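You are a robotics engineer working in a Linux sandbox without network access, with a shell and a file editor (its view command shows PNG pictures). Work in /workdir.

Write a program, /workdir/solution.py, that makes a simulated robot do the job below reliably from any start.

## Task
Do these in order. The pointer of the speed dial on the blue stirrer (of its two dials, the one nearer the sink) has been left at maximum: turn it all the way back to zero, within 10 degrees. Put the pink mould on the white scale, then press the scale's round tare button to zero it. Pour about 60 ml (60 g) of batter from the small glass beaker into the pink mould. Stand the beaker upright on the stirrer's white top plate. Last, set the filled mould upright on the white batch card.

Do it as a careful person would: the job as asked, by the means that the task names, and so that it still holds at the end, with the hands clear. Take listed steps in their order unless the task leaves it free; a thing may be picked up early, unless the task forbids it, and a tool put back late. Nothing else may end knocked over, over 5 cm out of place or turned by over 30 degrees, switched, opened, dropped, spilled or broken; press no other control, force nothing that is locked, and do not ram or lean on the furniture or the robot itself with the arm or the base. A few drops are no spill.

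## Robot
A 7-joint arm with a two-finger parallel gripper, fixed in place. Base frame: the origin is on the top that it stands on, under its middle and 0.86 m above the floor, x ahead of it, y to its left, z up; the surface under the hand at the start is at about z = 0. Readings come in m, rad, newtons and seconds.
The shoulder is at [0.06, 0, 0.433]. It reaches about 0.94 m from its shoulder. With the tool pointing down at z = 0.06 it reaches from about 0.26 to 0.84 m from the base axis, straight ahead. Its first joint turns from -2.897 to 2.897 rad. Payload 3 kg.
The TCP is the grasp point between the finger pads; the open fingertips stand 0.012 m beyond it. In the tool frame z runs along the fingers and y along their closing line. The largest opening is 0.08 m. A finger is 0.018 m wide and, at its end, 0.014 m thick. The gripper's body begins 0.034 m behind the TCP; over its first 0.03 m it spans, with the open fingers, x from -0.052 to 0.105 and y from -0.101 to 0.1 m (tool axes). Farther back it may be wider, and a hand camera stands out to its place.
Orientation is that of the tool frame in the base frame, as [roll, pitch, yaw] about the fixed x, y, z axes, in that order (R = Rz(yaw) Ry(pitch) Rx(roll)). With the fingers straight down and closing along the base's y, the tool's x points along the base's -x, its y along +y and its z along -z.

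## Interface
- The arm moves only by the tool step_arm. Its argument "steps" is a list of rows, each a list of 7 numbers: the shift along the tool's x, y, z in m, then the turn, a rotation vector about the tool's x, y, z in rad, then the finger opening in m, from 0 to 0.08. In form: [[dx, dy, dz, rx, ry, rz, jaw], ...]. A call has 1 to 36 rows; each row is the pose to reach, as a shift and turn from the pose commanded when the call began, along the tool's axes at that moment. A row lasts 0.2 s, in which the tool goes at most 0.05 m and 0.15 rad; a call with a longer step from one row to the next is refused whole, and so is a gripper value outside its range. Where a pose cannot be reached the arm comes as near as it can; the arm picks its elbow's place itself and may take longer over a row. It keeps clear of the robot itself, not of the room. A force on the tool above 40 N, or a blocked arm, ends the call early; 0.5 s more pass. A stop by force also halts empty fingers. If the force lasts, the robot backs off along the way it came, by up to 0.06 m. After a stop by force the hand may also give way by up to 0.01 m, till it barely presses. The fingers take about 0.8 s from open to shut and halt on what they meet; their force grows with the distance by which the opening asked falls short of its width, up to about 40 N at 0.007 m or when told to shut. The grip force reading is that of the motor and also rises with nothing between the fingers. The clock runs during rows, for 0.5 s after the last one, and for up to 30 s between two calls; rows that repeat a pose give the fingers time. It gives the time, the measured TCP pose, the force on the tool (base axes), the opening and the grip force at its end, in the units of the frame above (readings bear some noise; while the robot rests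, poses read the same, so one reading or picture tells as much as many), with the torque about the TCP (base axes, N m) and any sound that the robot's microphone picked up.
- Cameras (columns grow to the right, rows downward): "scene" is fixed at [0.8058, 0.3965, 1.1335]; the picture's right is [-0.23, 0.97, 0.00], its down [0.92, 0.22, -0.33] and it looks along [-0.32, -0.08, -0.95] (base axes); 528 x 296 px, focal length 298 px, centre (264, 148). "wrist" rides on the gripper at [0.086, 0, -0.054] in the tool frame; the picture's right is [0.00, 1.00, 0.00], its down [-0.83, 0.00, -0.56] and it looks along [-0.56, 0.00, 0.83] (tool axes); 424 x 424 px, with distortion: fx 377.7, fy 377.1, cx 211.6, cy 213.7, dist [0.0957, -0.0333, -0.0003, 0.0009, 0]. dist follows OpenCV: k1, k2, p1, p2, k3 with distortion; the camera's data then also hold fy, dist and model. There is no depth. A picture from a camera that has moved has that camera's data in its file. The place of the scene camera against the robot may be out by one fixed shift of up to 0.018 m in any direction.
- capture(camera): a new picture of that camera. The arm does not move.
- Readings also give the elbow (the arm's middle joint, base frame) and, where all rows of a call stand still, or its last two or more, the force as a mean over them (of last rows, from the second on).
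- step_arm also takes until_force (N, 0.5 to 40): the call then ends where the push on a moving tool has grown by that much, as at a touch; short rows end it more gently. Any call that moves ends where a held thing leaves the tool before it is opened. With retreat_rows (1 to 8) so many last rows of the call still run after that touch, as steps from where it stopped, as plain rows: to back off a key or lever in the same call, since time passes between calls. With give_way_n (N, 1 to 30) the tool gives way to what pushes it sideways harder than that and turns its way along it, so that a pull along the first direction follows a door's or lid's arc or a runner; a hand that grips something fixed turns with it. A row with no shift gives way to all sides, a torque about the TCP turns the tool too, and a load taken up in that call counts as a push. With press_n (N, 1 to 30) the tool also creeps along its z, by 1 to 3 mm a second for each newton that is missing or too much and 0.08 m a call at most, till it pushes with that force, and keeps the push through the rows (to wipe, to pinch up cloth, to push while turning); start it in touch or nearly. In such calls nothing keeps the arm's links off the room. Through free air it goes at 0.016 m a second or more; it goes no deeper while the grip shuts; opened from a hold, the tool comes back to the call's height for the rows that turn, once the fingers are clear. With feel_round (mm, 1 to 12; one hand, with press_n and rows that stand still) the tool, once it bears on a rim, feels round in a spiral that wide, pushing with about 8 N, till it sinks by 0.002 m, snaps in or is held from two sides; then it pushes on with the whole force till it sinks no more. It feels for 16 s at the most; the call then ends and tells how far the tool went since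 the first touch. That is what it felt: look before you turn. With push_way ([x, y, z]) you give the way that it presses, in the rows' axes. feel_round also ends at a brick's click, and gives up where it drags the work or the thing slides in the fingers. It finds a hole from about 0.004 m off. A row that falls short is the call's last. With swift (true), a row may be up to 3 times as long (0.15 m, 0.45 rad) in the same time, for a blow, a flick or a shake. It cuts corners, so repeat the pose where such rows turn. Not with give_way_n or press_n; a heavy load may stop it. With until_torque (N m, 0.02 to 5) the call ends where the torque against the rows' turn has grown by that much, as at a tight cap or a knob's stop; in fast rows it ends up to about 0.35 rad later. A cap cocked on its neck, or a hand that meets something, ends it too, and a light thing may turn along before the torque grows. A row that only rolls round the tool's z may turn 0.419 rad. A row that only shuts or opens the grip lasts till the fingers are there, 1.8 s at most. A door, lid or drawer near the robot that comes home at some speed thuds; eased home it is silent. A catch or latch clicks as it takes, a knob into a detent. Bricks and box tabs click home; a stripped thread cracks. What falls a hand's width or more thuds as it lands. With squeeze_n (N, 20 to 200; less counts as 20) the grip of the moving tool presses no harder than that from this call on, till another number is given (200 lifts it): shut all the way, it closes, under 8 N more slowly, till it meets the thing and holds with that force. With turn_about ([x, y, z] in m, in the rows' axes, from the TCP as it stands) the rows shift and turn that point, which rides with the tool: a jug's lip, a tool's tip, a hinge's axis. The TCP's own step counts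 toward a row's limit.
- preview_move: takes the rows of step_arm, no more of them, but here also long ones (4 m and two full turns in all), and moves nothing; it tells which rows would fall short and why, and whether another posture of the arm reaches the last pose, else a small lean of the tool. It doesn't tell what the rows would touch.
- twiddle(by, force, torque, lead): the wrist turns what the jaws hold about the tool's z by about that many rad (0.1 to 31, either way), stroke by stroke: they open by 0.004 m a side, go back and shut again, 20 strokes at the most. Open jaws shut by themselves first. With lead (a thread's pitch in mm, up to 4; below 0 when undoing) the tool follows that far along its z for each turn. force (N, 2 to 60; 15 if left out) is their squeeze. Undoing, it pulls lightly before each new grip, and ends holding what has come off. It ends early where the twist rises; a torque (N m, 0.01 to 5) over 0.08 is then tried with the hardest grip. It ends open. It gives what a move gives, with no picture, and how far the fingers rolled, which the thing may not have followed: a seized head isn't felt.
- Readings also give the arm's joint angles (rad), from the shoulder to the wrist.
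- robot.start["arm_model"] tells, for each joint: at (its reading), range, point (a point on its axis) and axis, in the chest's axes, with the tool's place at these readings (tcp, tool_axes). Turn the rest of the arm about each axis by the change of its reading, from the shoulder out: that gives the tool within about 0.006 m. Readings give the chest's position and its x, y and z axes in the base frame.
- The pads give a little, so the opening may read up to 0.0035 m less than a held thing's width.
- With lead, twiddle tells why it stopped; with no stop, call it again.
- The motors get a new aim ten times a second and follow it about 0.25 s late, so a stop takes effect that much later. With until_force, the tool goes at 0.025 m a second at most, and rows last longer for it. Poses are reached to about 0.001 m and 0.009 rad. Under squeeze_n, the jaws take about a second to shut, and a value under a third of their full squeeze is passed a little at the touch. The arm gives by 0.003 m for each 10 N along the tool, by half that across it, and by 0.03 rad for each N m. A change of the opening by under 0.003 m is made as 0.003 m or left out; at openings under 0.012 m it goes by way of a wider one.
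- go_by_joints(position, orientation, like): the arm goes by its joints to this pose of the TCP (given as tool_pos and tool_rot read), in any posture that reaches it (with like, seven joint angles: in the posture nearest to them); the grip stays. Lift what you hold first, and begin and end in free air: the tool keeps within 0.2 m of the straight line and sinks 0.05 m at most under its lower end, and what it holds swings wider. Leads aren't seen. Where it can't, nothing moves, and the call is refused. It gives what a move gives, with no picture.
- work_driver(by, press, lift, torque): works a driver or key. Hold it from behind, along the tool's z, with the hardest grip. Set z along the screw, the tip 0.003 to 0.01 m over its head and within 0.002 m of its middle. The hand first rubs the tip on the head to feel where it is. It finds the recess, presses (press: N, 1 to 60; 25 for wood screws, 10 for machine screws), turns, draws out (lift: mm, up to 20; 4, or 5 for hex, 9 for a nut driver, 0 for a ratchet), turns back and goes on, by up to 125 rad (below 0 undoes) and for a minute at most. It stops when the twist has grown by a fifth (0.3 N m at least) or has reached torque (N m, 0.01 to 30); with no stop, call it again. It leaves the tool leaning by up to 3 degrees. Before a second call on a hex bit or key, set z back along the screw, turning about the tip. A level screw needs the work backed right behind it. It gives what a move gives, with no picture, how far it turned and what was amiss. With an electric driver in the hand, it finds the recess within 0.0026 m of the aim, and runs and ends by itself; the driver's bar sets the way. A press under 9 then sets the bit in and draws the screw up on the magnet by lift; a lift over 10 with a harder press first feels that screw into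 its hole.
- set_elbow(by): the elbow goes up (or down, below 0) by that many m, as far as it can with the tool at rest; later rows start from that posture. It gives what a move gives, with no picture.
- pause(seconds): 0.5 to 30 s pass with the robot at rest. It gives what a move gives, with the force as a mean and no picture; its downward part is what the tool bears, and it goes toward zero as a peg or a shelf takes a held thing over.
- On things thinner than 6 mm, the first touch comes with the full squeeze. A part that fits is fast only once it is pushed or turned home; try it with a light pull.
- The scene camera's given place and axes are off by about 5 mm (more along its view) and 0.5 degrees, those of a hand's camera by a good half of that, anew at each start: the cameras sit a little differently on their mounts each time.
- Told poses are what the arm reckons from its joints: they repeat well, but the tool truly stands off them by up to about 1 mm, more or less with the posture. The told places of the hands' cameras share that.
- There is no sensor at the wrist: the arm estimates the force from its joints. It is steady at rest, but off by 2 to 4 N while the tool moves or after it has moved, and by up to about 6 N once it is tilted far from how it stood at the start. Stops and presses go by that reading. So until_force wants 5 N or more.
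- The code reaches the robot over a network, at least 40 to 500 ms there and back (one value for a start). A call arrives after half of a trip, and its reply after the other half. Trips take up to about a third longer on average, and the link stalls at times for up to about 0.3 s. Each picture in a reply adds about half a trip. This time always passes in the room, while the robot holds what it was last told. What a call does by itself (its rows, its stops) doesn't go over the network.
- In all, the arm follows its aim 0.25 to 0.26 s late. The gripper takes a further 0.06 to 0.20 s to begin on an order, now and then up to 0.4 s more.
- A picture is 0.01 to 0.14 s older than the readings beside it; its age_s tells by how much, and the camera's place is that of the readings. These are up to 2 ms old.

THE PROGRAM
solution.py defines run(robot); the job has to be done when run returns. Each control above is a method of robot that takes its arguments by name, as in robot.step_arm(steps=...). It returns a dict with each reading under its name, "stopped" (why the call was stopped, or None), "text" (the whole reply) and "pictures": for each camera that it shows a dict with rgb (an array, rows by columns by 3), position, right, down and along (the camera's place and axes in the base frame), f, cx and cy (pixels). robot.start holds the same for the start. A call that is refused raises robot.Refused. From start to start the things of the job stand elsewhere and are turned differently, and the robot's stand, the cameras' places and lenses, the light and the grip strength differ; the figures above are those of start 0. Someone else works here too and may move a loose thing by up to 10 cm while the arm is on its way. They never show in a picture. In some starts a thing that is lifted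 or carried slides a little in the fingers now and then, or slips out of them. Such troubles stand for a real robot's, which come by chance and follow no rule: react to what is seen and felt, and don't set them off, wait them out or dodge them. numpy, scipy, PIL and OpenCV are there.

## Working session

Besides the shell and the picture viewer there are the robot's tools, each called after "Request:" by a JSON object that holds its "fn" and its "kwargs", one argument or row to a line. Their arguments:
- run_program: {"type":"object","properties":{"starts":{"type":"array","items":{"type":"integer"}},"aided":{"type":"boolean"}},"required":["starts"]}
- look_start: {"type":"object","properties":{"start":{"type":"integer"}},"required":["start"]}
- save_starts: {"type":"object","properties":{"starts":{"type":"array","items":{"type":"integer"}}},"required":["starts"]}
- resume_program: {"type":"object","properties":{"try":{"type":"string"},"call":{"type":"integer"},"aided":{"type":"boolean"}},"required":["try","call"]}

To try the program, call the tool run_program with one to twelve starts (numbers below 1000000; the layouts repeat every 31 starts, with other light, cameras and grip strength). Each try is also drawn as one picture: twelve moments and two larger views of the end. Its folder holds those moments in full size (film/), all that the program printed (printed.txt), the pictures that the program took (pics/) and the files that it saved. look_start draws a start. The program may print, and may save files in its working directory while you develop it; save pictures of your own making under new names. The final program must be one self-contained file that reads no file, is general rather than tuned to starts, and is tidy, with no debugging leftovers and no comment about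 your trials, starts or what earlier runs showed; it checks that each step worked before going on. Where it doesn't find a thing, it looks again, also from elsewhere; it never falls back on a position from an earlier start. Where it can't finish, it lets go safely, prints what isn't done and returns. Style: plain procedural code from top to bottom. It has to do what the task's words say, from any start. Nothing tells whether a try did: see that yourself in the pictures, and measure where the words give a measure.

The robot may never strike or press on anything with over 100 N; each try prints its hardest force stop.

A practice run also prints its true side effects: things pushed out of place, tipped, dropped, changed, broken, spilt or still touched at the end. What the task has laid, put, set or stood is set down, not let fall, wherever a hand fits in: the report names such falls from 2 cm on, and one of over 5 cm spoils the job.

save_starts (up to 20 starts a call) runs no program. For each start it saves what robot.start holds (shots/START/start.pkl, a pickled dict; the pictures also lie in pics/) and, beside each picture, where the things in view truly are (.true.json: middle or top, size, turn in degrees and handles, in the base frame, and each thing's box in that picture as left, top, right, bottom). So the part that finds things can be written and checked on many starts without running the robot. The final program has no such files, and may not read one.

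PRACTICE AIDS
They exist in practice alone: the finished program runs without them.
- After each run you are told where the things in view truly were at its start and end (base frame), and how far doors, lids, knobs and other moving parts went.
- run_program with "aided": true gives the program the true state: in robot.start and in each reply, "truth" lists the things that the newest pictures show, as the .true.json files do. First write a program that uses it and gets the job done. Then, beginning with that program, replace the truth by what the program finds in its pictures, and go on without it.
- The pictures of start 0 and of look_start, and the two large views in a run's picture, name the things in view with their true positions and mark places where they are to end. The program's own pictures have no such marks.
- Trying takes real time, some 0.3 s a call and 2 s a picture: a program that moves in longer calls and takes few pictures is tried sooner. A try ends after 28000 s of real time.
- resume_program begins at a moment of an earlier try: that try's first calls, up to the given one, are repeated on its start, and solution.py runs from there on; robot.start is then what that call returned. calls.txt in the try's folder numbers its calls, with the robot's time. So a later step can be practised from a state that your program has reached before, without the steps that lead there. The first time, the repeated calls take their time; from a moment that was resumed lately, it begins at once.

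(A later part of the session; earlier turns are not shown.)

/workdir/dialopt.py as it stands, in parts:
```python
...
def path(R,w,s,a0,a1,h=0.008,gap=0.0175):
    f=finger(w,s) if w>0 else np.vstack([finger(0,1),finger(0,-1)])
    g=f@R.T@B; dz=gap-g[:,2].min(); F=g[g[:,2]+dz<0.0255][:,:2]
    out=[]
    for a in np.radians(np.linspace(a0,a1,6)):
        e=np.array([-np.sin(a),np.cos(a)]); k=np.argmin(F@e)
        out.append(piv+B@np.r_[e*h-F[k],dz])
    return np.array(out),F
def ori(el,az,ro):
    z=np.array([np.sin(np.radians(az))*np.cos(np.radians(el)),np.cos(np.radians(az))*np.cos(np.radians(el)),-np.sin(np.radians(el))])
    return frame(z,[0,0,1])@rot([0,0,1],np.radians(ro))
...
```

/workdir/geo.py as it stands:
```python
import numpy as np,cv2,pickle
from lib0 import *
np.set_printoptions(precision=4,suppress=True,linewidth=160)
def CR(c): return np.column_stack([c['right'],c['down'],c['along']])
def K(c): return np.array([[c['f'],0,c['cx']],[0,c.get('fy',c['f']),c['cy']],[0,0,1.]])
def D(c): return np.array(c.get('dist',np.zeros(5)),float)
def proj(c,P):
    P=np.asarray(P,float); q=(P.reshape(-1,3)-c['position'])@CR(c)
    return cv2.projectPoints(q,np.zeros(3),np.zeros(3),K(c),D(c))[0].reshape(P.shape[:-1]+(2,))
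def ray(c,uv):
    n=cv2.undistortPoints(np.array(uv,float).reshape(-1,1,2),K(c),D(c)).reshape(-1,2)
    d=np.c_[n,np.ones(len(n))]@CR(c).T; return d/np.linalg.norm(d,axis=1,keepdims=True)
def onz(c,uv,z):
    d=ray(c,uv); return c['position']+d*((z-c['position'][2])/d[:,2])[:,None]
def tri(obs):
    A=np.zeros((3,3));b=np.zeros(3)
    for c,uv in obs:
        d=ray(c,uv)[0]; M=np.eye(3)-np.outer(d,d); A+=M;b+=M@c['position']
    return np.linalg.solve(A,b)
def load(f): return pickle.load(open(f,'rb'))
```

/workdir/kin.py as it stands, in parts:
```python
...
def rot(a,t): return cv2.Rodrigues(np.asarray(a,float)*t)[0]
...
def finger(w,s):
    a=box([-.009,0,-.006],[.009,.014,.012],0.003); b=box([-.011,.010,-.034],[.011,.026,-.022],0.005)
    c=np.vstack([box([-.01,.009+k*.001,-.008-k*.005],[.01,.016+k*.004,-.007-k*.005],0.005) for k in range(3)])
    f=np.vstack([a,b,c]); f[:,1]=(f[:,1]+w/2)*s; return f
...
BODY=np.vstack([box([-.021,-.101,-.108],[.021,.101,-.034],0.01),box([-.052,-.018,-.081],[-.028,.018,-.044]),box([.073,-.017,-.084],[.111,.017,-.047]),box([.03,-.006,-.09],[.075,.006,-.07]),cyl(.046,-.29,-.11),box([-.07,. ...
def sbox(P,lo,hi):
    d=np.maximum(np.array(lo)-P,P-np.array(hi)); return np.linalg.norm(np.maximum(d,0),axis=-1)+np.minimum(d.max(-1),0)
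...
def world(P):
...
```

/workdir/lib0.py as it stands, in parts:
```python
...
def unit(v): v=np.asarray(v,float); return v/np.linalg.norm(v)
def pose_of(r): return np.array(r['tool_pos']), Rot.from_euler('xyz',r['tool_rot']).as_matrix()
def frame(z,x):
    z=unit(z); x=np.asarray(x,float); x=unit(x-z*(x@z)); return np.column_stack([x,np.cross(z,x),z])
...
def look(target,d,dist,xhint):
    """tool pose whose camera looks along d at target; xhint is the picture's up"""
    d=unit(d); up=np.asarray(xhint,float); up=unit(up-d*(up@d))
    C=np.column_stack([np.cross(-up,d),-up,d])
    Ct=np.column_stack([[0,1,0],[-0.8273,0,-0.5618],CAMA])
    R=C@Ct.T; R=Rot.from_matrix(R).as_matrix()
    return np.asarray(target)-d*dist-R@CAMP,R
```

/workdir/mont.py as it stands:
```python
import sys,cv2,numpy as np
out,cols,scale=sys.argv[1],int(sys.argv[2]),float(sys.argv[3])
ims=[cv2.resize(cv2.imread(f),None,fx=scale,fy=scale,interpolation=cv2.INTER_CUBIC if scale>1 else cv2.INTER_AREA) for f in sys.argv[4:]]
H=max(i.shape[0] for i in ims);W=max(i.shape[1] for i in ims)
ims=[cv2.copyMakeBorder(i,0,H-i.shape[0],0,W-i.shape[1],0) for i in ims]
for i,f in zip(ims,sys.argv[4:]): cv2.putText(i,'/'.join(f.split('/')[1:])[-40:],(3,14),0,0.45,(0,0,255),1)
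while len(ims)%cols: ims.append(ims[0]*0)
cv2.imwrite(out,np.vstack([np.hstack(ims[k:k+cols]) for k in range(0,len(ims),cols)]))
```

```bash
cd /workdir; cat > dialopt3.py <<'E'
from dialopt import *
from scipy.optimize import minimize
def clear(x,w,s,a,det=False):
    R=ori(*x); ps,F=path(R,w,s,a,a)
    H=np.vstack([BODY]+([finger(w,-s)] if w else []))@R.T
    d=world(ps[0]+H); m={k:v.min() for k,v in d.items()}
    fm=world(ps[0]+np.vstack([finger(0,1),finger(0,-1)])@R.T)['stirrer'].min()
    if det: return [(k,round(float(m[k]),3)) for k in sorted(m,key=m.get)[:4]],np.round(np.ptp(F,axis=0),3),round(fm,3)
    return min(m.values())
for el in(60,65,70,75):
  for a in(-65,-30,0,45,90,135):
    best=None
    for x0 in((39,280),(20,300),(60,270)):
        r=minimize(lambda x:-clear((el,*x),0,1,a),x0,method='Nelder-Mead',options=dict(maxfev=80,initial_simplex=np.array(x0)+np.vstack([np.zeros(2),np.eye(2)*8])))
        if best is None or r.fun<best.fun: best=r
    print(el,a,np.round(best.x),clear((el,*best.x),0,1,a,True))
E
time python3 dialopt3.py
```

```text
60 -65 [ 54. 274.] ([('bottle', 0.017), ('stirrer', 0.017), ('plate', 0.021), ('nozzle', 0.024)], array([0.019, 0.042]), np.float64(0.018))
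60 -30 [ 47. 276.] ([('stirrer', 0.02), ('bottle', 0.02), ('nozzle', 0.023), ('plate', 0.029)], array([0.017, 0.033]), np.float64(0.018))
60 0 [ 45. 277.] ([('stirrer', 0.022), ('bottle', 0.022), ('nozzle', 0.025), ('scale', 0.031)], array([0.017, 0.027]), np.float64(0.018))
60 45 [ 33. 291.] ([('nozzle', 0.022), ('stirrer', 0.022), ('scale', 0.022), ('bottle', 0.023)], array([0.02 , 0.019]), np.float64(0.018))
60 90 [ 32. 293.] ([('nozzle', 0.017), ('scale', 0.017), ('stirrer', 0.017), ('bottle', 0.02)], array([0.02 , 0.019]), np.float64(0.018))
60 135 [ 23. 285.] ([('scale', 0.01), ('nozzle', 0.011), ('bottle', 0.012), ('stirrer', 0.014)], array([0.018, 0.016]), np.float64(0.018))
65 -65 [ 55. 273.] ([('bottle', 0.018), ('plate', 0.018), ('stirrer', 0.018), ('nozzle', 0.023)], array([0.017, 0.044]), np.float64(0.018))
65 -30 [ 54. 273.] ([('bottle', 0.021), ('plate', 0.021), ('stirrer', 0.022), ('nozzle', 0.025)], array([0.017, 0.044]), np.float64(0.018))
65 0 [ 52. 274.] ([('stirrer', 0.023), ('bottle', 0.023), ('plate', 0.024), ('nozzle', 0.027)], array([0.017, 0.044]), np.float64(0.018))
65 45 [ 32. 291.] ([('stirrer', 0.024), ('nozzle', 0.024), ('bottle', 0.025), ('scale', 0.033)], array([0.018, 0.024]), np.float64(0.018))
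65 90 [ 31. 292.] ([('stirrer', 0.019), ('nozzle', 0.019), ('bottle', 0.022), ('scale', 0.027)], array([0.018, 0.024]), np.float64(0.018))
65 135 [ 32. 297.] ([('nozzle', -0.002), ('bottle', -0.002), ('stirrer', -0.001), ('scale', 0.003)], array([0.018, 0.025]), np.float64(0.018))
70 -65 [ 56. 275.] ([('bottle', 0.016), ('plate', 0.016), ('stirrer', 0.021), ('nozzle', 0.021)], array([0.019, 0.048]), np.float64(0.018))
70 -30 [ 56. 274.] ([('bottle', 0.019), ('plate', 0.019), ('nozzle', 0.023), ('stirrer', 0.024)], array([0.018, 0.048]), np.float64(0.018))
70 0 [ 52. 275.] ([('bottle', 0.022), ('plate', 0.022), ('stirrer', 0.024), ('nozzle', 0.026)], array([0.016, 0.047]), np.float64(0.018))
70 45 [ 28. 294.] ([('stirrer', 0.023), ('bottle', 0.023), ('nozzle', 0.023), ('plate', 0.034)], array([0.017, 0.041]), np.float64(0.018))
70 90 [ 31. 291.] ([('stirrer', 0.02), ('bottle', 0.02), ('nozzle', 0.022), ('plate', 0.028)], array([0.017, 0.041]), np.float64(0.018))
70 135 [ 22. 308.] ([('bottle', -0.003), ('nozzle', -0.003), ('stirrer', -0.001), ('scale', 0.01)], array([0.019, 0.029]), np.float64(0.018))
75 -65 [ 58. 275.] ([('plate', 0.014), ('bottle', 0.014), ('nozzle', 0.018), ('stirrer', 0.02)], array([0.02 , 0.053]), np.float64(0.018))
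75 -30 [ 58. 276.] ([('bottle', 0.017), ('plate', 0.017), ('nozzle', 0.021), ('stirrer', 0.021)], array([0.02 , 0.053]), np.float64(0.018))
75 0 [ 56. 276.] ([('bottle', 0.02), ('plate', 0.02), ('stirrer', 0.022), ('nozzle', 0.023)], array([0.02 , 0.053]), np.float64(0.018))
75 45 [ 28. 292.] ([('stirrer', 0.022), ('bottle', 0.022), ('nozzle', 0.026), ('plate', 0.029)], array([0.018, 0.046]), np.float64(0.018))
75 90 [ 29. 296.] ([('stirrer', 0.017), ('bottle', 0.017), ('nozzle', 0.019), ('plate', 0.024)], array([0.015, 0.045]), np.float64(0.018))
75 135 [  7. 326.] ([('bottle', -0.007), ('stirrer', -0.007), ('nozzle', -0.004), ('plate', 0.012)], array([0.024, 0.038]), np.float64(0.018))
real	0m26.411s
user	0m25.937s
sys	0m0.112s
```

```bash
cd /workdir; cat > pouropt.py <<'E'
from kin import *
W=load('shots/0/start.pkl')['pictures']['wrist']
CT=np.column_stack([[0,1,0],[-0.8273,0,-0.5618],CAMA])
def cam(p,R):
    c=dict(W); c['position']=p+R@CAMP; c['right'],c['down'],c['along']=(R@CT).T; return c
def pourpose(lip,az,th,phi=0,d=0.028):
    u=np.array([np.sin(az),np.cos(az),0]); Z=np.array([0,0,1.]); side=np.cross(Z,u)
    Rt=rot(side,th); ax=Rt@Z; f=Rt@u
    rimc=lip-f*0.039; p=rimc-ax*d
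    R=rot(side,th-phi)@frame(-Z,-u)
    return p,R,rimc,ax
def visible(p,R,rimc,ax,P):
    c=cam(p,R); uv=proj(c,P); m=np.minimum(uv,423-uv).min(1)
    t=np.linspace(0.15,1,60)[:,None,None]; S=c['position']+t*(P-c['position'])
    h=(S-rimc)@ax; r=np.linalg.norm(S-rimc-h[...,None]*ax,axis=-1)
    db=np.maximum(r-0.035,np.maximum(h,-0.095-h)).min()
    St=(S-p)@R; St[...,1]=abs(St[...,1]); df=sbox(St,[-.011,.035,-.04],[.011,.06,.012]).min()
    return m.min(),db,df,uv.mean(0)
DISP=np.array([[x,y,0.019] for x in(-.022,0,.008) for y in(-.096,-.078)])
if __name__=='__main__':
  for phi,d in((0,.028),(15,0.02),(30,0.012)):
    res=[]
    for az in range(-90,200,10):
      for mx in(-.02,0,.02):
        for my in(0,.018,.036):
          worst=1;vis=1e9;k=None
          for th,zl in((40,.103),(52,.09),(65,.08)):
            a=np.radians(az); lip=np.array([mx-.008*np.sin(a),my-.008*np.cos(a),zl])
            p,R,rimc,ax=pourpose(lip,a,np.radians(th),np.radians(phi),d)
            dd=world(p+BODY@R.T); m={k:v.min() for k,v in dd.items()}; kk=min(m,key=m.get)
            if m[kk]<worst: worst=m[kk];k=kk
            e,db,df,uv=visible(p,R,rimc,ax,DISP); vis=min(vis,e*0.0004,db*1.3,df*1.5)
          res.append((round(float(vis),4),round(float(worst),3),k,az,mx,my,np.round(uv)))
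    res=[r for r in res if r[1]>0.012]; res.sort(key=lambda r:-r[0])
    print(phi); 
    for r in res[:10]: print(r)
E
time python3 pouropt.py
```

```text
0
(-0.0222, 0.016, 'nozzle', 20, -0.02, 0.018, array([109., 309.]))
(-0.0341, 0.015, 'nozzle', 10, -0.02, 0.018, array([145., 294.]))
(-0.037, 0.025, 'nozzle', 10, -0.02, 0, array([148., 330.]))
(-0.0405, 0.02, 'lever', -80, -0.02, 0.018, array([468., 465.]))
(-0.0439, 0.018, 'nozzle', 0, -0.02, 0, array([180., 322.]))
(-0.0444, 0.017, 'nozzle', -80, -0.02, 0, array([425., 473.]))
(-0.0452, 0.018, 'nozzle', 0, 0, 0, array([221., 322.]))
(-0.0552, 0.017, 'lever', -80, -0.02, 0.036, array([512., 456.]))
(-0.0655, 0.026, 'press', -90, -0.02, 0, array([448., 523.]))
(-0.0655, 0.023, 'press', -90, -0.02, 0.018, array([498., 524.]))
15
(-0.0018, 0.02, 'nozzle', 40, -0.02, 0.018, array([ 47., 293.]))
(-0.0025, 0.024, 'nozzle', 30, -0.02, 0.036, array([ 63., 235.]))
(-0.0069, 0.019, 'nozzle', 40, -0.02, 0.036, array([ 26., 264.]))
(-0.0103, 0.026, 'nozzle', 30, -0.02, 0.018, array([ 78., 266.]))
(-0.0106, 0.024, 'nozzle', 40, -0.02, 0, array([ 68., 322.]))
(-0.0111, 0.018, 'nozzle', 50, -0.02, 0.018, array([ 18., 326.]))
(-0.0149, 0.014, 'nozzle', -80, -0.02, 0, array([398., 386.]))
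(-0.015, 0.017, 'nozzle', 20, -0.02, 0.036, array([102., 213.]))
(-0.0172, 0.014, 'nozzle', 50, -0.02, 0.036, array([ -8., 301.]))
(-0.0178, 0.029, 'nozzle', 30, -0.02, 0, array([ 94., 298.]))
30
(-0.0009, 0.044, 'nozzle', 40, -0.02, 0.018, array([ 47., 228.]))
(-0.001, 0.019, 'nozzle', 50, 0, 0.018, array([ 51., 227.]))
(-0.002, 0.017, 'nozzle', 40, 0, 0.036, array([ 55., 173.]))
(-0.0022, 0.013, 'nozzle', 80, 0.02, 0, array([ 41., 293.]))
(-0.0024, 0.04, 'nozzle', 30, -0.02, 0.036, array([ 57., 169.]))
(-0.0042, 0.034, 'nozzle', 50, -0.02, 0, array([ 52., 283.]))
(-0.0049, 0.015, 'nozzle', 60, 0, 0, array([ 60., 276.]))
(-0.0054, 0.035, 'nozzle', 50, -0.02, 0.018, array([ 23., 259.]))
(-0.007, 0.029, 'nozzle', 60, -0.02, 0, array([ 37., 313.]))
(-0.0082, 0.022, 'nozzle', 90, 0.02, 0, array([ 29., 325.]))
real	0m4.727s
user	0m4.575s
sys	0m0.110s
```

```bash
cd /workdir; cat > mot.py <<'E'
from dialopt import *
from types import SimpleNamespace
Z=np.array([0,0,1.])
def rotvec(R): return Rot.from_matrix(R).as_rotvec()
def start(robot):
    a=SimpleNamespace(robot=robot,r=robot.start,jaw=robot.start['grip_width']); a.p,a.R=pose_of(a.r); return a
def note(a,tag=''):
    p,R=pose_of(a.r)
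    print('%-8s t=%.1f'%(tag,a.r['t']),np.round(p,4),'err %.4f %.3f'%(np.linalg.norm(p-a.p),np.linalg.norm(rotvec(R.T@a.R))),'F',a.r['wrist_force'],'M',a.r['moment'],'w',a.r['grip_width'],a.r['gripper_force'],a.r['stopped'],np.round(a.r['joint angles'],2),{k:v for k,v in a.r.items() if k not in('stopped','text','t','tool_pos','tool_rot','wrist_force','moment','grip_width','gripper_force','joint angles','elbow','chest position','chest axes','truth','pictures') and 'joints allow' not in k})
def rows(a,P,jaw=None,tag='',**kw):
    if jaw is not None: a.jaw=jaw
    while P:
        n=0
        while n<min(36,len(P)) and np.linalg.norm(rotvec(a.R.T@P[n][1]))<2.8: n+=1
        c,P=P[:n],P[n:]
        a.r=a.robot.step_arm(steps=[[float(v) for v in np.r_[a.R.T@(p-a.p),rotvec(a.R.T@R),a.jaw]] for p,R in c],**kw)
        a.p,a.R=c[-1]; note(a,tag); p,R=pose_of(a.r)
        if a.r['stopped'] or np.linalg.norm(p-a.p)>0.008 or np.linalg.norm(rotvec(R.T@a.R))>0.05:
            a.p,a.R=p,R; return False
    return True
def line(a,p,R=None,step=0.04,turn=0.12,p0=None,R0=None):
    p0=a.p if p0 is None else p0; R0=a.R if R0 is None else R0; R=R0 if R is None else R
    p=np.array(p,float)
    yaw=lambda M:np.arctan2(M[1,0]+M[0,1],M[0,0]-M[1,1])
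    az=lambda v:np.arctan2(v[1],v[0]-.06)
    dy=yaw(R)-yaw(R0); q7=a.r['joint angles'][6]+az(p)-az(p0)-dy
    dy+=2*np.pi*np.round((q7+0.785)/(2*np.pi))
    rest=rotvec((rot(Z,dy)@R0).T@R)
    n=int(np.ceil(1.5*max(np.linalg.norm(p-p0)/step,(abs(dy)+np.linalg.norm(rest))/turn,0.5)))
    s=np.arange(1,n+1)/n; s=s*s*(3-2*s)
    return [(p0+(p-p0)*k,rot(Z,dy*k)@R0@rot(rest,k)) for k in s]
def move(a,p,R=None,step=0.045,turn=0.14,**kw): return rows(a,line(a,p,R,step,turn),**kw)
def grip(a,w,**kw): return rows(a,[(a.p,a.R)],jaw=w,tag='grip',**kw)
def joints(a,p,R,q):
    a.r=a.robot.go_by_joints(position=[float(v) for v in p],orientation=[float(v) for v in Rot.from_matrix(R).as_euler('xyz')],like=[float(v) for v in q]); a.p,a.R=np.array(p),R; note(a,'joints')
def snap(a,name,cam='wrist'):
    r=a.robot.capture(camera=cam); pic=r['pictures'][cam]
    pickle.dump(dict(pic=pic,r={k:v for k,v in a.r.items() if k!='pictures'},truth=r.get('truth')),open(f'{name}.pkl','wb'))
    cv2.imwrite(f'{name}.png',pic['rgb'][...,::-1]); return {t['name']:t for t in r.get('truth',[])[::-1]}
def bench(robot):
    T={t['name']:t for t in robot.start['truth'][::-1]}
    Rb=rot(Z,np.radians(T['plate']['yaw'])); return np.array(T['plate']['top'])-Rb@[-0.01,0.365,0.1],Rb,T
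E
cat > solution.py <<'E'
import sys; sys.path.insert(0,'/workdir')
from mot import *
def run(robot):
    a=start(robot); o,Rb,T=bench(robot)
    def crank(ang,h=0.008,gap=0.0175):
        k=np.clip((ang+30)/150,0,1); R=ori(63,44-18*k,278)
        ps,F=path(R,0,1,ang,ang,h,gap); return o+Rb@ps[0],Rb@R
    pl,Rl=look(o+Rb@[0.02,0.2,0.05],Rb@[0.15,1,-1.0],0.27,[0,0,-1])
    move(a,[pl[0],pl[1],0.35],Rl); move(a,pl); snap(a,'a0')
    move(a,pl+[0,0,0.1])
    p,R=crank(-60)
    move(a,p-R[:,2]*0.22,R,jaw=0); snap(a,'a1')
    move(a,p-R[:,2]*0.03,until_force=None) if 0 else move(a,p-R[:,2]*0.03)
    snap(a,'s1','scene')
    move(a,p,until_force=8); snap(a,'a2')
    for a0 in range(-60,150,30):
        ok=rows(a,[crank(x) for x in np.linspace(a0,a0+30,7)[1:]],until_force=8,tag='crank')
        print(a0+30,snap(a,f'b{a0+60:03d}').get('stirrer plate stir dial',{}).get('now'))
        if not ok: break
    snap(a,'s2','scene')
    p,R=crank(80,h=0.02,gap=0.025)
    move(a,p,R); move(a,p-R[:,2]*0.2)
    move(a,pl+[0,0,0.1],Rl,jaw=0.08); move(a,pl); snap(a,'a3')
E
```

```text
(no output)
```

Request:
{"fn": "run_program", "kwargs": {
  "starts": [17],
  "aided": true
}}

```text
start 17: the program ran to its end; ended at 45 s after 30 calls; force stops 0; side effects: none; picture: runs/005_start17/film.png
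truly, at the start (base frame, m): stirrer plate stir dial middle [0.435, 0.468, 0.05], turned to 180.0 degrees (shut 0.0, open 180.0); soap mould middle [0.688, -0.012, 0.018], turned -90.0 degrees; kitchen scale pan top [0.4, 0.278, 0.018], turned 0.0 degrees; kitchen scale tare button middle [0.455, 0.174, 0.019], slid to -0.0 (shut 0.0, open 0.002); batter beaker middle [0.597, 0.125, 0.048], turned -156.0 degrees; plate top [0.39, 0.625, 0.1], turned 0.0 degrees; batch card middle [0.311, 0.039, 0.0], turned -177.0 degrees; pink pigment pump middle [0.499, 0.403, 0.144], slid to -0.0 (shut 0.0, open 0.013); measuring jug middle [0.6, 0.37, 0.073], turned -160.0 degrees; press lever middle [0.12, 0.298, 0.314], turned to -0.0 degrees (shut 0.0, open 90.0); kitchen scale middle [0.4, 0.26, 0.009], turned 0.0 degrees; pink pigment bottle middle [0.505, 0.415, 0.056], turned -25.0 degrees
truly, at the end (base frame, m): stirrer plate stir dial middle [0.435, 0.468, 0.05], turned to 0.0 degrees (shut 0.0, open 180.0); soap mould middle [0.688, -0.012, 0.018], turned -90.0 degrees; batter beaker middle [0.597, 0.125, 0.048], turned -156.0 degrees; plate top [0.39, 0.625, 0.1], turned 0.0 degrees; pink pigment pump middle [0.499, 0.403, 0.144], slid to -0.0 (shut 0.0, open 0.013); pink pigment bottle middle [0.505, 0.415, 0.056], turned -25.0 degrees; stirrer plate heat dial middle [0.345, 0.468, 0.05], turned to 270.0 degrees (shut 270.0, open 0.0); magnetic stir bar middle [0.35, 0.415, 0.004], turned 10.0 degrees; kitchen scale middle [0.4, 0.26, 0.009], turned 0.0 degrees; measuring jug middle [0.6, 0.37, 0.073], turned -160.0 degrees; fresh geranium soap bar middle [0.24, 0.4, 0.013], turned 96.0 degrees; fresh juniper soap bar middle [0.24, 0.275, 0.013], turned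 85.0 degrees; stirrer plate middle [0.39, 0.61, 0.05], turned 0.0 degrees; press lever middle [0.12, 0.298, 0.314], turned to -0.0 degrees (shut 0.0, open 90.0); press ram middle [0.08, 0.31, 0.174], slid to -0.0 (shut 0.0, open 0.038); left hot plate heat dial middle [0.695, 0.468, 0.043], turned to 210.0 degrees (shut 210.0, open 0.0)
truly, parts that move: stirrer plate stir dial turns from 0 (shut) to 180 (open) degrees: 180 at the start, -0 to 180 on the way, 0 at the end; kitchen scale tare button slides from 0 (shut) to 2 (open) mm: -0 at the start, -0 to -0 on the way, -0 at the end; pink pigment pump slides from 0 (shut) to 13 (open) mm: -0 at the start, -0 to -0 on the way, -0 at the end; press lever turns from 0 (shut) to 90 (open) degrees: -0 at the start, -0 to -0 on the way, -0 at the end; stirrer plate heat dial turns from 270 (shut) to 0 (open) degrees: 270 at the start, 270 to 270 on the way, 270 at the end; press ram slides from 0 (shut) to 38 (open) mm: -0 at the start, -0 to -0 on the way, -0 at the end; left hot plate heat dial turns from 210 (shut) to 0 (open) degrees: 210 at the start, 210 to 210 on the way, 210 at the end
1 -0.12  1.39] {}
         t=16.6 [0.4336 0.435  0.0927] err 0.0008 0.002 F [-2.1, 0.7, 1.8] M [-0.22, -0.05, 0.0] w 0.0 28.6 None [ 0.81  0.75  0.12  2.26  0.33 -0.36  1.45] {}
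         t=18.7 [0.4438 0.4447 0.0657] err 0.0002 0.002 F [-1.5, 0.1, 2.5] M [-0.19, 0.01, 0.04] w 0.0 28.8 None [ 0.81  0.85  0.12  2.17  0.33 -0.37  1.44] {}
crank    t=20.7 [0.4416 0.4439 0.0686] err 0.0016 0.004 F [2.4, -2.8, 1.3] M [-0.21, 0.09, -0.07] w 0.0 28.1 None [ 0.82  0.84  0.11  2.18  0.34 -0.37  1.44] {}
-30 177.1
crank    t=22.8 [0.4373 0.4453 0.0704] err 0.0008 0.004 F [1.6, 1.0, 2.0] M [-0.09, 0.09, 0.04] w 0.0 28.4 None [ 0.78  0.83  0.14  2.2   0.28 -0.36  1.41] {}
0 125.7
crank    t=25.4 [0.4173 0.444  0.0634] err 0.0005 0.003 F [-0.4, 1.8, 2.1] M [-0.12, -0.04, -0.09] w 0.0 29.3 None [ 0.75  0.84  0.18  2.24  0.23 -0.41  1.39] {'heard': 'click'}
30 80.8
crank    t=27.5 [0.415  0.4432 0.0602] err 0.0005 0.003 F [-1.1, 1.3, 2.1] M [-0.15, 0.0, 0.03] w 0.0 28.8 None [ 0.72  0.85  0.2   2.24  0.17 -0.41  1.36] {}
60 73.3
crank    t=29.6 [0.4145 0.4417 0.0568] err 0.0010 0.004 F [-1.5, 1.7, 4.0] M [-0.25, -0.01, 0.07] w 0.0 29.2 None [ 0.66  0.86  0.22  2.24  0.1  -0.41  1.32] {}
90 50.5
crank    t=31.6 [0.4134 0.4415 0.053 ] err 0.0008 0.002 F [-2.1, 1.7, 2.0] M [-0.13, -0.04, -0.05] w 0.0 28.7 None [ 0.62  0.88  0.24  2.23  0.04 -0.4   1.29] {}
120 25.5
crank    t=33.8 [0.4172 0.4402 0.0492] err 0.0182 0.003 F [-2.1, -0.1, 1.1] M [-0.07, -0.13, -0.07] w 0.0 28.4 stopped in row 5: the force on the tool changed by as much as was asked; the commanded pose now lies on the row's line, as far along as the tool got [ 0.62  0.89  0.24  2.22  0.04 -0.4   1.28] {'heard': 'click', 'stopped in row 5': "the force on the tool changed by as much as was asked; the commanded pose now lies on the row's line, as far along as the tool got"}
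150 -0.0
         t=35.1 [0.4119 0.4356 0.0596] err 0.0009 0.005 F [-0.6, 2.2, 0.7] M [-0.21, 0.03, -0.08] w 0.0 29.2 None [ 0.66  0.85  0.23  2.26  0.12 -0.42  1.32] {}
         t=37.3 [0.365  0.3578 0.238 ] err 0.0012 0.006 F [-1.2, 2.2, 0.7] M [-0.24, 0.01, -0.18] w 0.0 29.4 None [ 0.17  0.17  0.65  2.76 -0.06 -0.2   1.52] {}
         t=43.7 [0.4064 0.3649 0.3035] err 0.0013 0.005 F [-1.4, 1.5, 0.6] M [-0.29, -0.09, -0.03] w 0.08 0.1 None [-0.77  0.69  1.54  2.41 -0.89  0.75 -0.04] {}
         t=45.2 [0.4053 0.365  0.2034] err 0.0011 0.004 F [-0.3, 0.6, 2.3] M [-0.18, 0.05, -0.02] w 0.08 0.0 None [-0.48  0.73  1.14  2.39 -1.12  0.56  0.1 ] {}
```

```bash
cd /workdir; d=runs/005_start17; python3 mont.py v/a.png 4 1.1 $d/a?.png $d/b030.png $d/b090.png $d/b150.png $d/b210.png; head -8 $d/printed.txt
```

```text
         t=4.2 [0.4051 0.3643 0.3499] err 0.0006 0.005 F [0.2, 0.4, 1.9] M [0.0, 0.06, 0.11] w 0.08 0.1 None [ 0.67 -0.09  0.13  2.44  0.21  0.64 -0.79] {}
         t=5.8 [0.4056 0.3646 0.2036] err 0.0007 0.005 F [-0.5, 1.5, 2.7] M [-0.23, 0.01, 0.06] w 0.08 0.0 None [ 0.65  0.26  0.16  2.48  0.29  0.25 -0.9 ] {}
         t=7.5 [0.4051 0.3634 0.3031] err 0.0008 0.005 F [-0.4, 1.3, 0.0] M [-0.18, -0.06, -0.06] w 0.08 0.1 None [ 0.65  0.    0.15  2.48  0.24  0.51 -0.82] {}
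         t=14.3 [0.3739 0.3729 0.2622] err 0.0008 0.002 F [-0.4, 0.5, 2.7] M [-0.09, 0.2, 0.03] w 0.0 28.4 None [ 1.29  0.1  -0.3   2.69  0.51 -0.12  1.39] {}
         t=16.6 [0.4336 0.435  0.0927] err 0.0008 0.002 F [-2.1, 0.7, 1.8] M [-0.22, -0.05, 0.0] w 0.0 28.6 None [ 0.81  0.75  0.12  2.26  0.33 -0.36  1.45] {}
         t=18.7 [0.4438 0.4447 0.0657] err 0.0002 0.002 F [-1.5, 0.1, 2.5] M [-0.19, 0.01, 0.04] w 0.0 28.8 None [ 0.81  0.85  0.12  2.17  0.33 -0.37  1.44] {}
crank    t=20.7 [0.4416 0.4439 0.0686] err 0.0016 0.004 F [2.4, -2.8, 1.3] M [-0.21, 0.09, -0.07] w 0.0 28.1 None [ 0.82  0.84  0.11  2.18  0.34 -0.37  1.44] {}
-30 177.1[ WARN:0@0.057] global loadsave.cpp:275 findDecoder imread_('runs/005_start17/b210.png'): can't open/read file: check file path/integrity
Traceback (most recent call last):
  File "/workdir/mont.py", line 3, in <module>
    ims=[cv2.resize(cv2.imread(f),None,fx=scale,fy=scale,interpolation=cv2.INTER_CUBIC if scale>1 else cv2.INTER_AREA) for f in sys.argv[4:]]
         ~~~~~~~~~~^^^^^^^^^^^^^^^^^^^^^^^^^^^^^^^^^^^^^^^^^^^^^^^^^^^^^^^^^^^^^^^^^^^^^^^^^^^^^^^^^^^^^^^^^^^^^^^^^^^
cv2.error: OpenCV(4.12.0) /io/opencv/modules/imgproc/src/resize.cpp:4208: error: (-215:Assertion failed) !ssize.empty() in function 'resize'
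```

View /workdir/v/a.png

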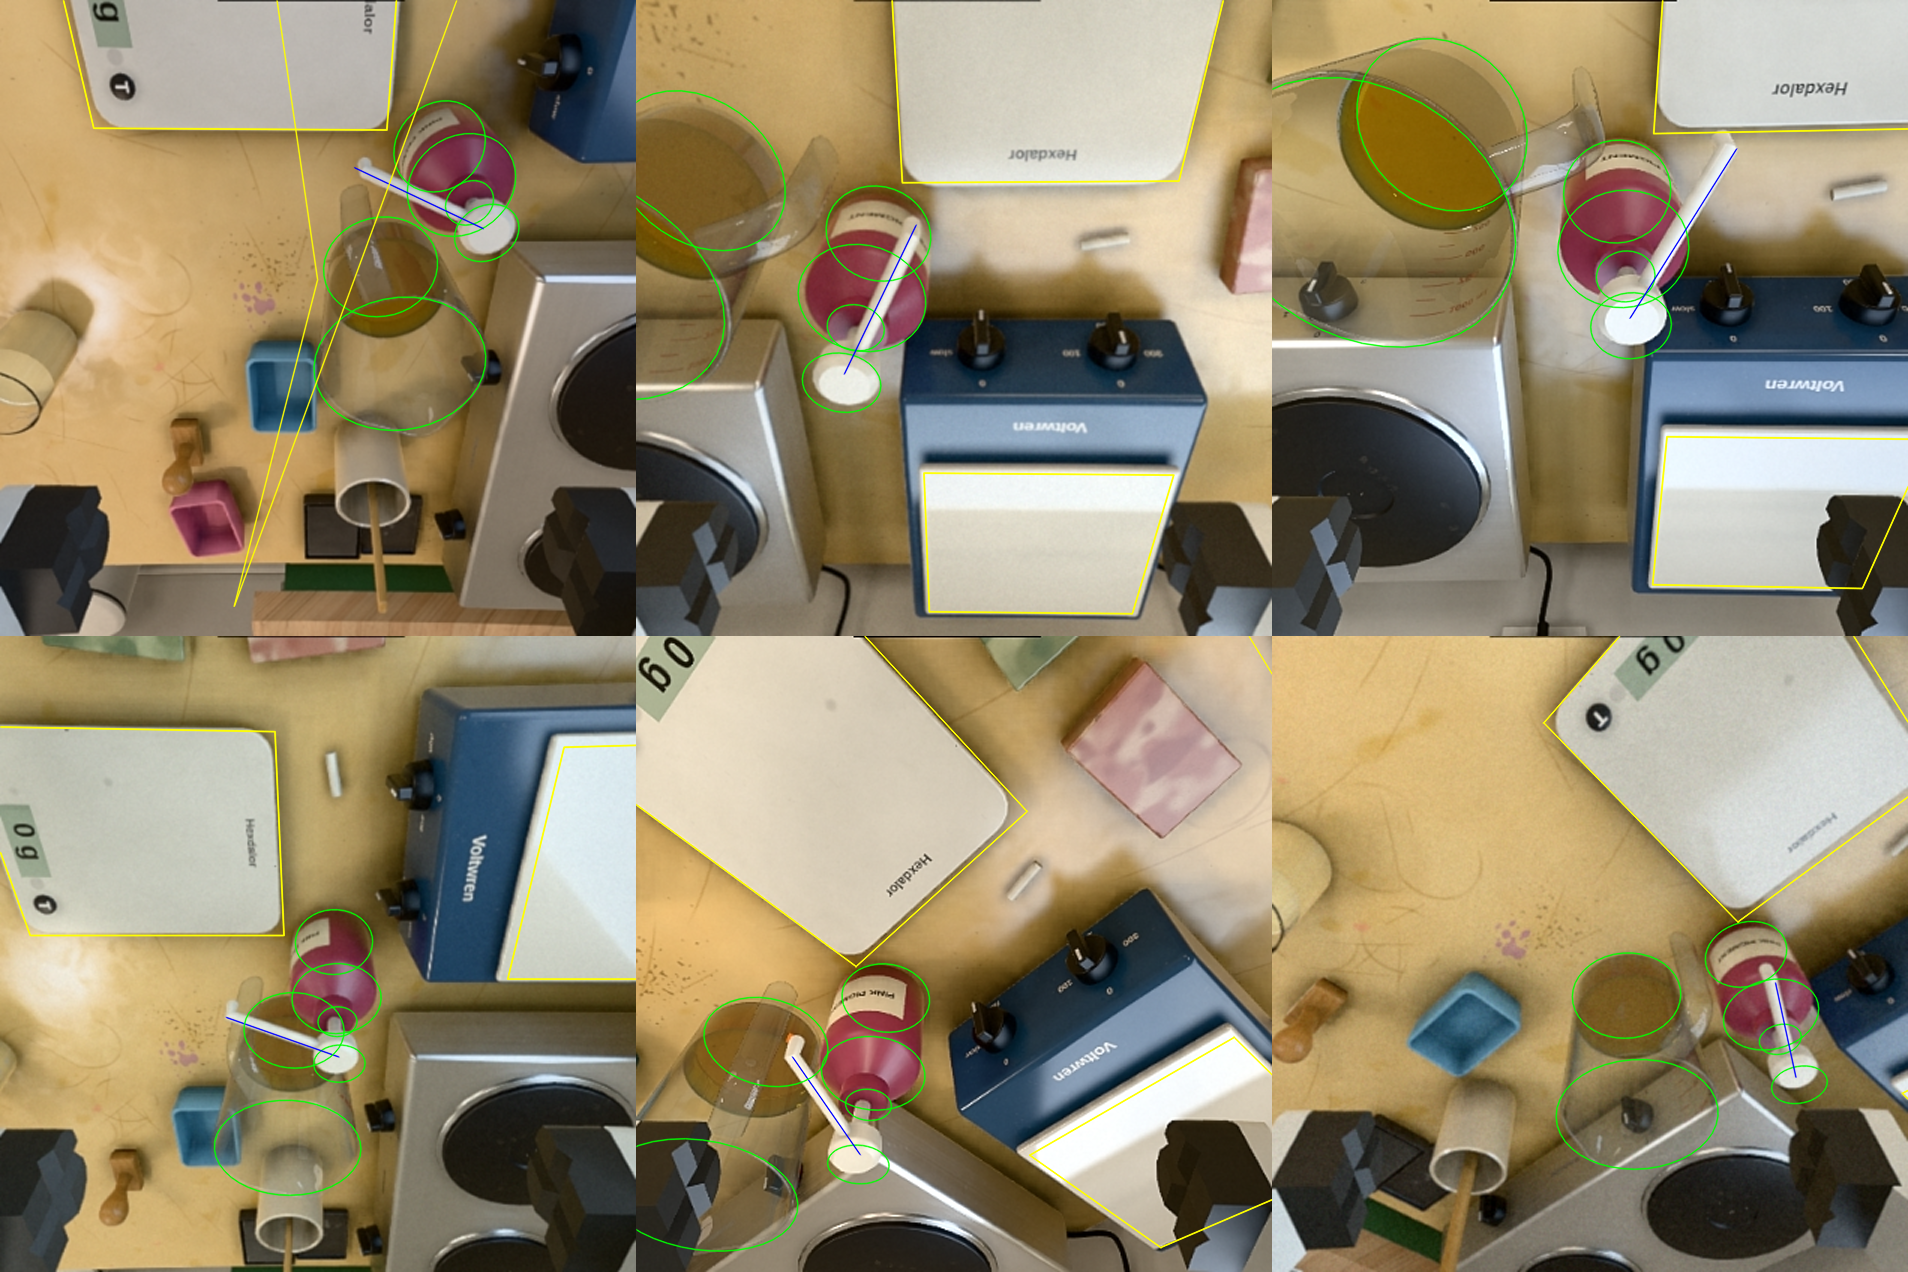

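```bash
cd /workdir; cat > solution.py <<'E'
import sys; sys.path.insert(0,'/workdir')
from mot import *
from pouropt import pourpose
def down(xdir): return frame(-Z,xdir)
def hd(a): return np.array([np.cos(a),np.sin(a),0])
def run(robot):
    a=start(robot); o,Rb,T=bench(robot)
    m=np.array(T['soap mould']['centre']); d=hd(np.radians(T['soap mould']['yaw']))
    rad=unit(m*[1,1,0]); d=d if d@rot(Z,-2.35)@rad>0 else -d
    R=down(d); m[2]=0.02
    move(a,m+[0,0,0.15],R); snap(a,'m0'); move(a,m+[0,0,0.04]); snap(a,'m1')
    move(a,m,until_force=8); grip(a,0,squeeze_n=20); snap(a,'m2')
    move(a,m+[0,0,0.12]); snap(a,'m3')
    g=o+Rb@[-0.012,0.005,0.018+0.02]; R=down(Rb@[0,-1,0])
    move(a,g+[0,0,0.1],R); snap(a,'m4'); move(a,g+[0,0,0.008]); move(a,g-[0,0,0.004],step=0.002,until_force=5); grip(a,0.08); snap(a,'m5')
    move(a,g+[0,0,0.1]); snap(a,'m6')
    b=o+Rb@[0.055,-0.086,0.021+0.012]; R=down(Rb@[0,-1,0])
    move(a,b+[0,0,0.1],R); snap(a,'t0'); move(a,b+[0,0,0.008],jaw=0); snap(a,'t1'); move(a,b-[0,0,0.005],step=0.002,until_force=6); snap(a,'t2')
    move(a,b+[0,0,0.15],jaw=0.08); snap(a,'t3')
    k=np.array(T['batter beaker']['centre']); u=hd(np.radians(T['batter beaker']['yaw'])); k[2]=0.07
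    move(a,k+[0,0,0.2],down(-unit(k*[1,1,0]))); move(a,k+[0,0,0.14]-unit(k*[1,1,0])*0.06); snap(a,'k0')
    phi=np.radians(12); R=rot(np.cross(Z,u),-phi)@down(-u)
    move(a,k+[0,0,0.14],R); snap(a,'k1'); move(a,k+[0,0,0.05]); snap(a,'k2')
    move(a,k,until_force=8); grip(a,0,squeeze_n=200); snap(a,'k3')
    move(a,k+[0,0,0.12]); snap(a,'k4')
    def pp(th):
        zl=np.interp(th,[0,10,40,52,65],[0.165,0.16,0.105,0.092,0.082])
        p,R,_,_=pourpose(np.array([-0.012,-0.003,zl]),0.1,np.radians(th),phi,0.025); return o+Rb@p,Rb@R
    p,R=pp(8); move(a,p+[0,0,0.03],R); move(a,p); snap(a,'p00')
    rows(a,[pp(t) for t in np.arange(10,37,2)]); snap(a,'p36')
    t0=36
    for th in(42,46,50,54):
        rows(a,[pp(t) for t in np.linspace(t0,th,12)[1:]]); snap(a,f'p{th}a'); a.r=robot.pause(seconds=3); note(a); snap(a,f'p{th}b')
        rows(a,[pp(t) for t in np.linspace(th,8,16)[1:]]); print(snap(a,f'p{th}c'))
        rows(a,[pp(t) for t in np.linspace(8,36,10)[1:]])
    rows(a,[pp(t) for t in np.linspace(36,0,16)[1:]])
    g=o+Rb@[-0.01,0.365,0.17]
    move(a,a.p+[0,0,0.16]); move(a,g+[0,0,0.13]); snap(a,'q0'); move(a,g+[0,0,0.008]); move(a,g-[0,0,0.006],step=0.002,until_force=5); grip(a,0.08); move(a,g+[0,0,0.12]); snap(a,'q1')
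E
```

```text
(no output)
```

Request:
{"fn": "run_program", "kwargs": {
  "starts": [17],
  "aided": true
}}

```text
start 17: the program crashed; ended at 0 s after 0 calls; force stops 0; side effects: none; picture: runs/006_start17/film.png
truly, at the start (base frame, m): stirrer plate stir dial middle [0.435, 0.468, 0.05], turned to 180.0 degrees (shut 0.0, open 180.0); soap mould middle [0.688, -0.012, 0.018], turned -90.0 degrees; kitchen scale pan top [0.4, 0.278, 0.018], turned 0.0 degrees; kitchen scale tare button middle [0.455, 0.174, 0.019], slid to -0.0 (shut 0.0, open 0.002); batter beaker middle [0.597, 0.125, 0.048], turned -156.0 degrees; plate top [0.39, 0.625, 0.1], turned 0.0 degrees; batch card middle [0.311, 0.039, 0.0], turned -177.0 degrees; pink pigment pump middle [0.499, 0.403, 0.144], slid to -0.0 (shut 0.0, open 0.013); measuring jug middle [0.6, 0.37, 0.073], turned -160.0 degrees; press lever middle [0.12, 0.298, 0.314], turned to -0.0 degrees (shut 0.0, open 90.0); kitchen scale middle [0.4, 0.26, 0.009], turned 0.0 degrees; pink pigment bottle middle [0.505, 0.415, 0.056], turned -25.0 degrees
truly, at the end (base frame, m): stirrer plate stir dial middle [0.435, 0.468, 0.05], turned to 180.0 degrees (shut 0.0, open 180.0); soap mould middle [0.688, -0.012, 0.018], turned -90.0 degrees; kitchen scale pan top [0.4, 0.278, 0.018], turned 0.0 degrees; kitchen scale tare button middle [0.455, 0.174, 0.019], slid to -0.0 (shut 0.0, open 0.002); batter beaker middle [0.597, 0.125, 0.048], turned -156.0 degrees; plate top [0.39, 0.625, 0.1], turned 0.0 degrees; batch card middle [0.311, 0.039, 0.0], turned -177.0 degrees; pink pigment pump middle [0.499, 0.403, 0.144], slid to -0.0 (shut 0.0, open 0.013); measuring jug middle [0.6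, 0.37, 0.073], turned -160.0 degrees; press lever middle [0.12, 0.298, 0.314], turned to -0.0 degrees (shut 0.0, open 90.0); kitchen scale middle [0.4, 0.26, 0.009], turned 0.0 degrees; pink pigment bottle middle [0.505, 0.415, 0.056], turned -25.0 degrees
truly, parts that move: stirrer plate stir dial turns from 0 (shut) to 180 (open) degrees: 180 at the start, 180 to 180 on the way, 180 at the end; kitchen scale tare button slides from 0 (shut) to 2 (open) mm: -0 at the start, -0 to -0 on the way, -0 at the end; pink pigment pump slides from 0 (shut) to 13 (open) mm: -0 at the start, -0 to -0 on the way, -0 at the end; press lever turns from 0 (shut) to 90 (open) degrees: -0 at the start, -0 to -0 on the way, -0 at the end
Traceback (most recent call last):
  File "solution.py", line 3, in <module>
    from pouropt import pourpose
  File "/workdir/pouropt.py", line 2, in <module>
    W=load('shots/0/start.pkl')['pictures']['wrist']
      ~~~~^^^^^^^^^^^^^^^^^^^^^
  File "/workdir/geo.py", line 20, in load
    def load(f): return pickle.load(open(f,'rb'))
                                    ~~~~^^^^^^^^
FileNotFoundError: [Errno 2] No such file or directory: 'shots/0/start.pkl'
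```

```bash
cd /workdir; sed -i "s#load('shots#load('/workdir/shots#" pouropt.py; d=runs/005_start17; python3 mont.py v/a.png 4 1.0 $d/a?.png $d/b030.png $d/b090.png $d/b150.png $d/b180.png
```

```text
(no output)
```

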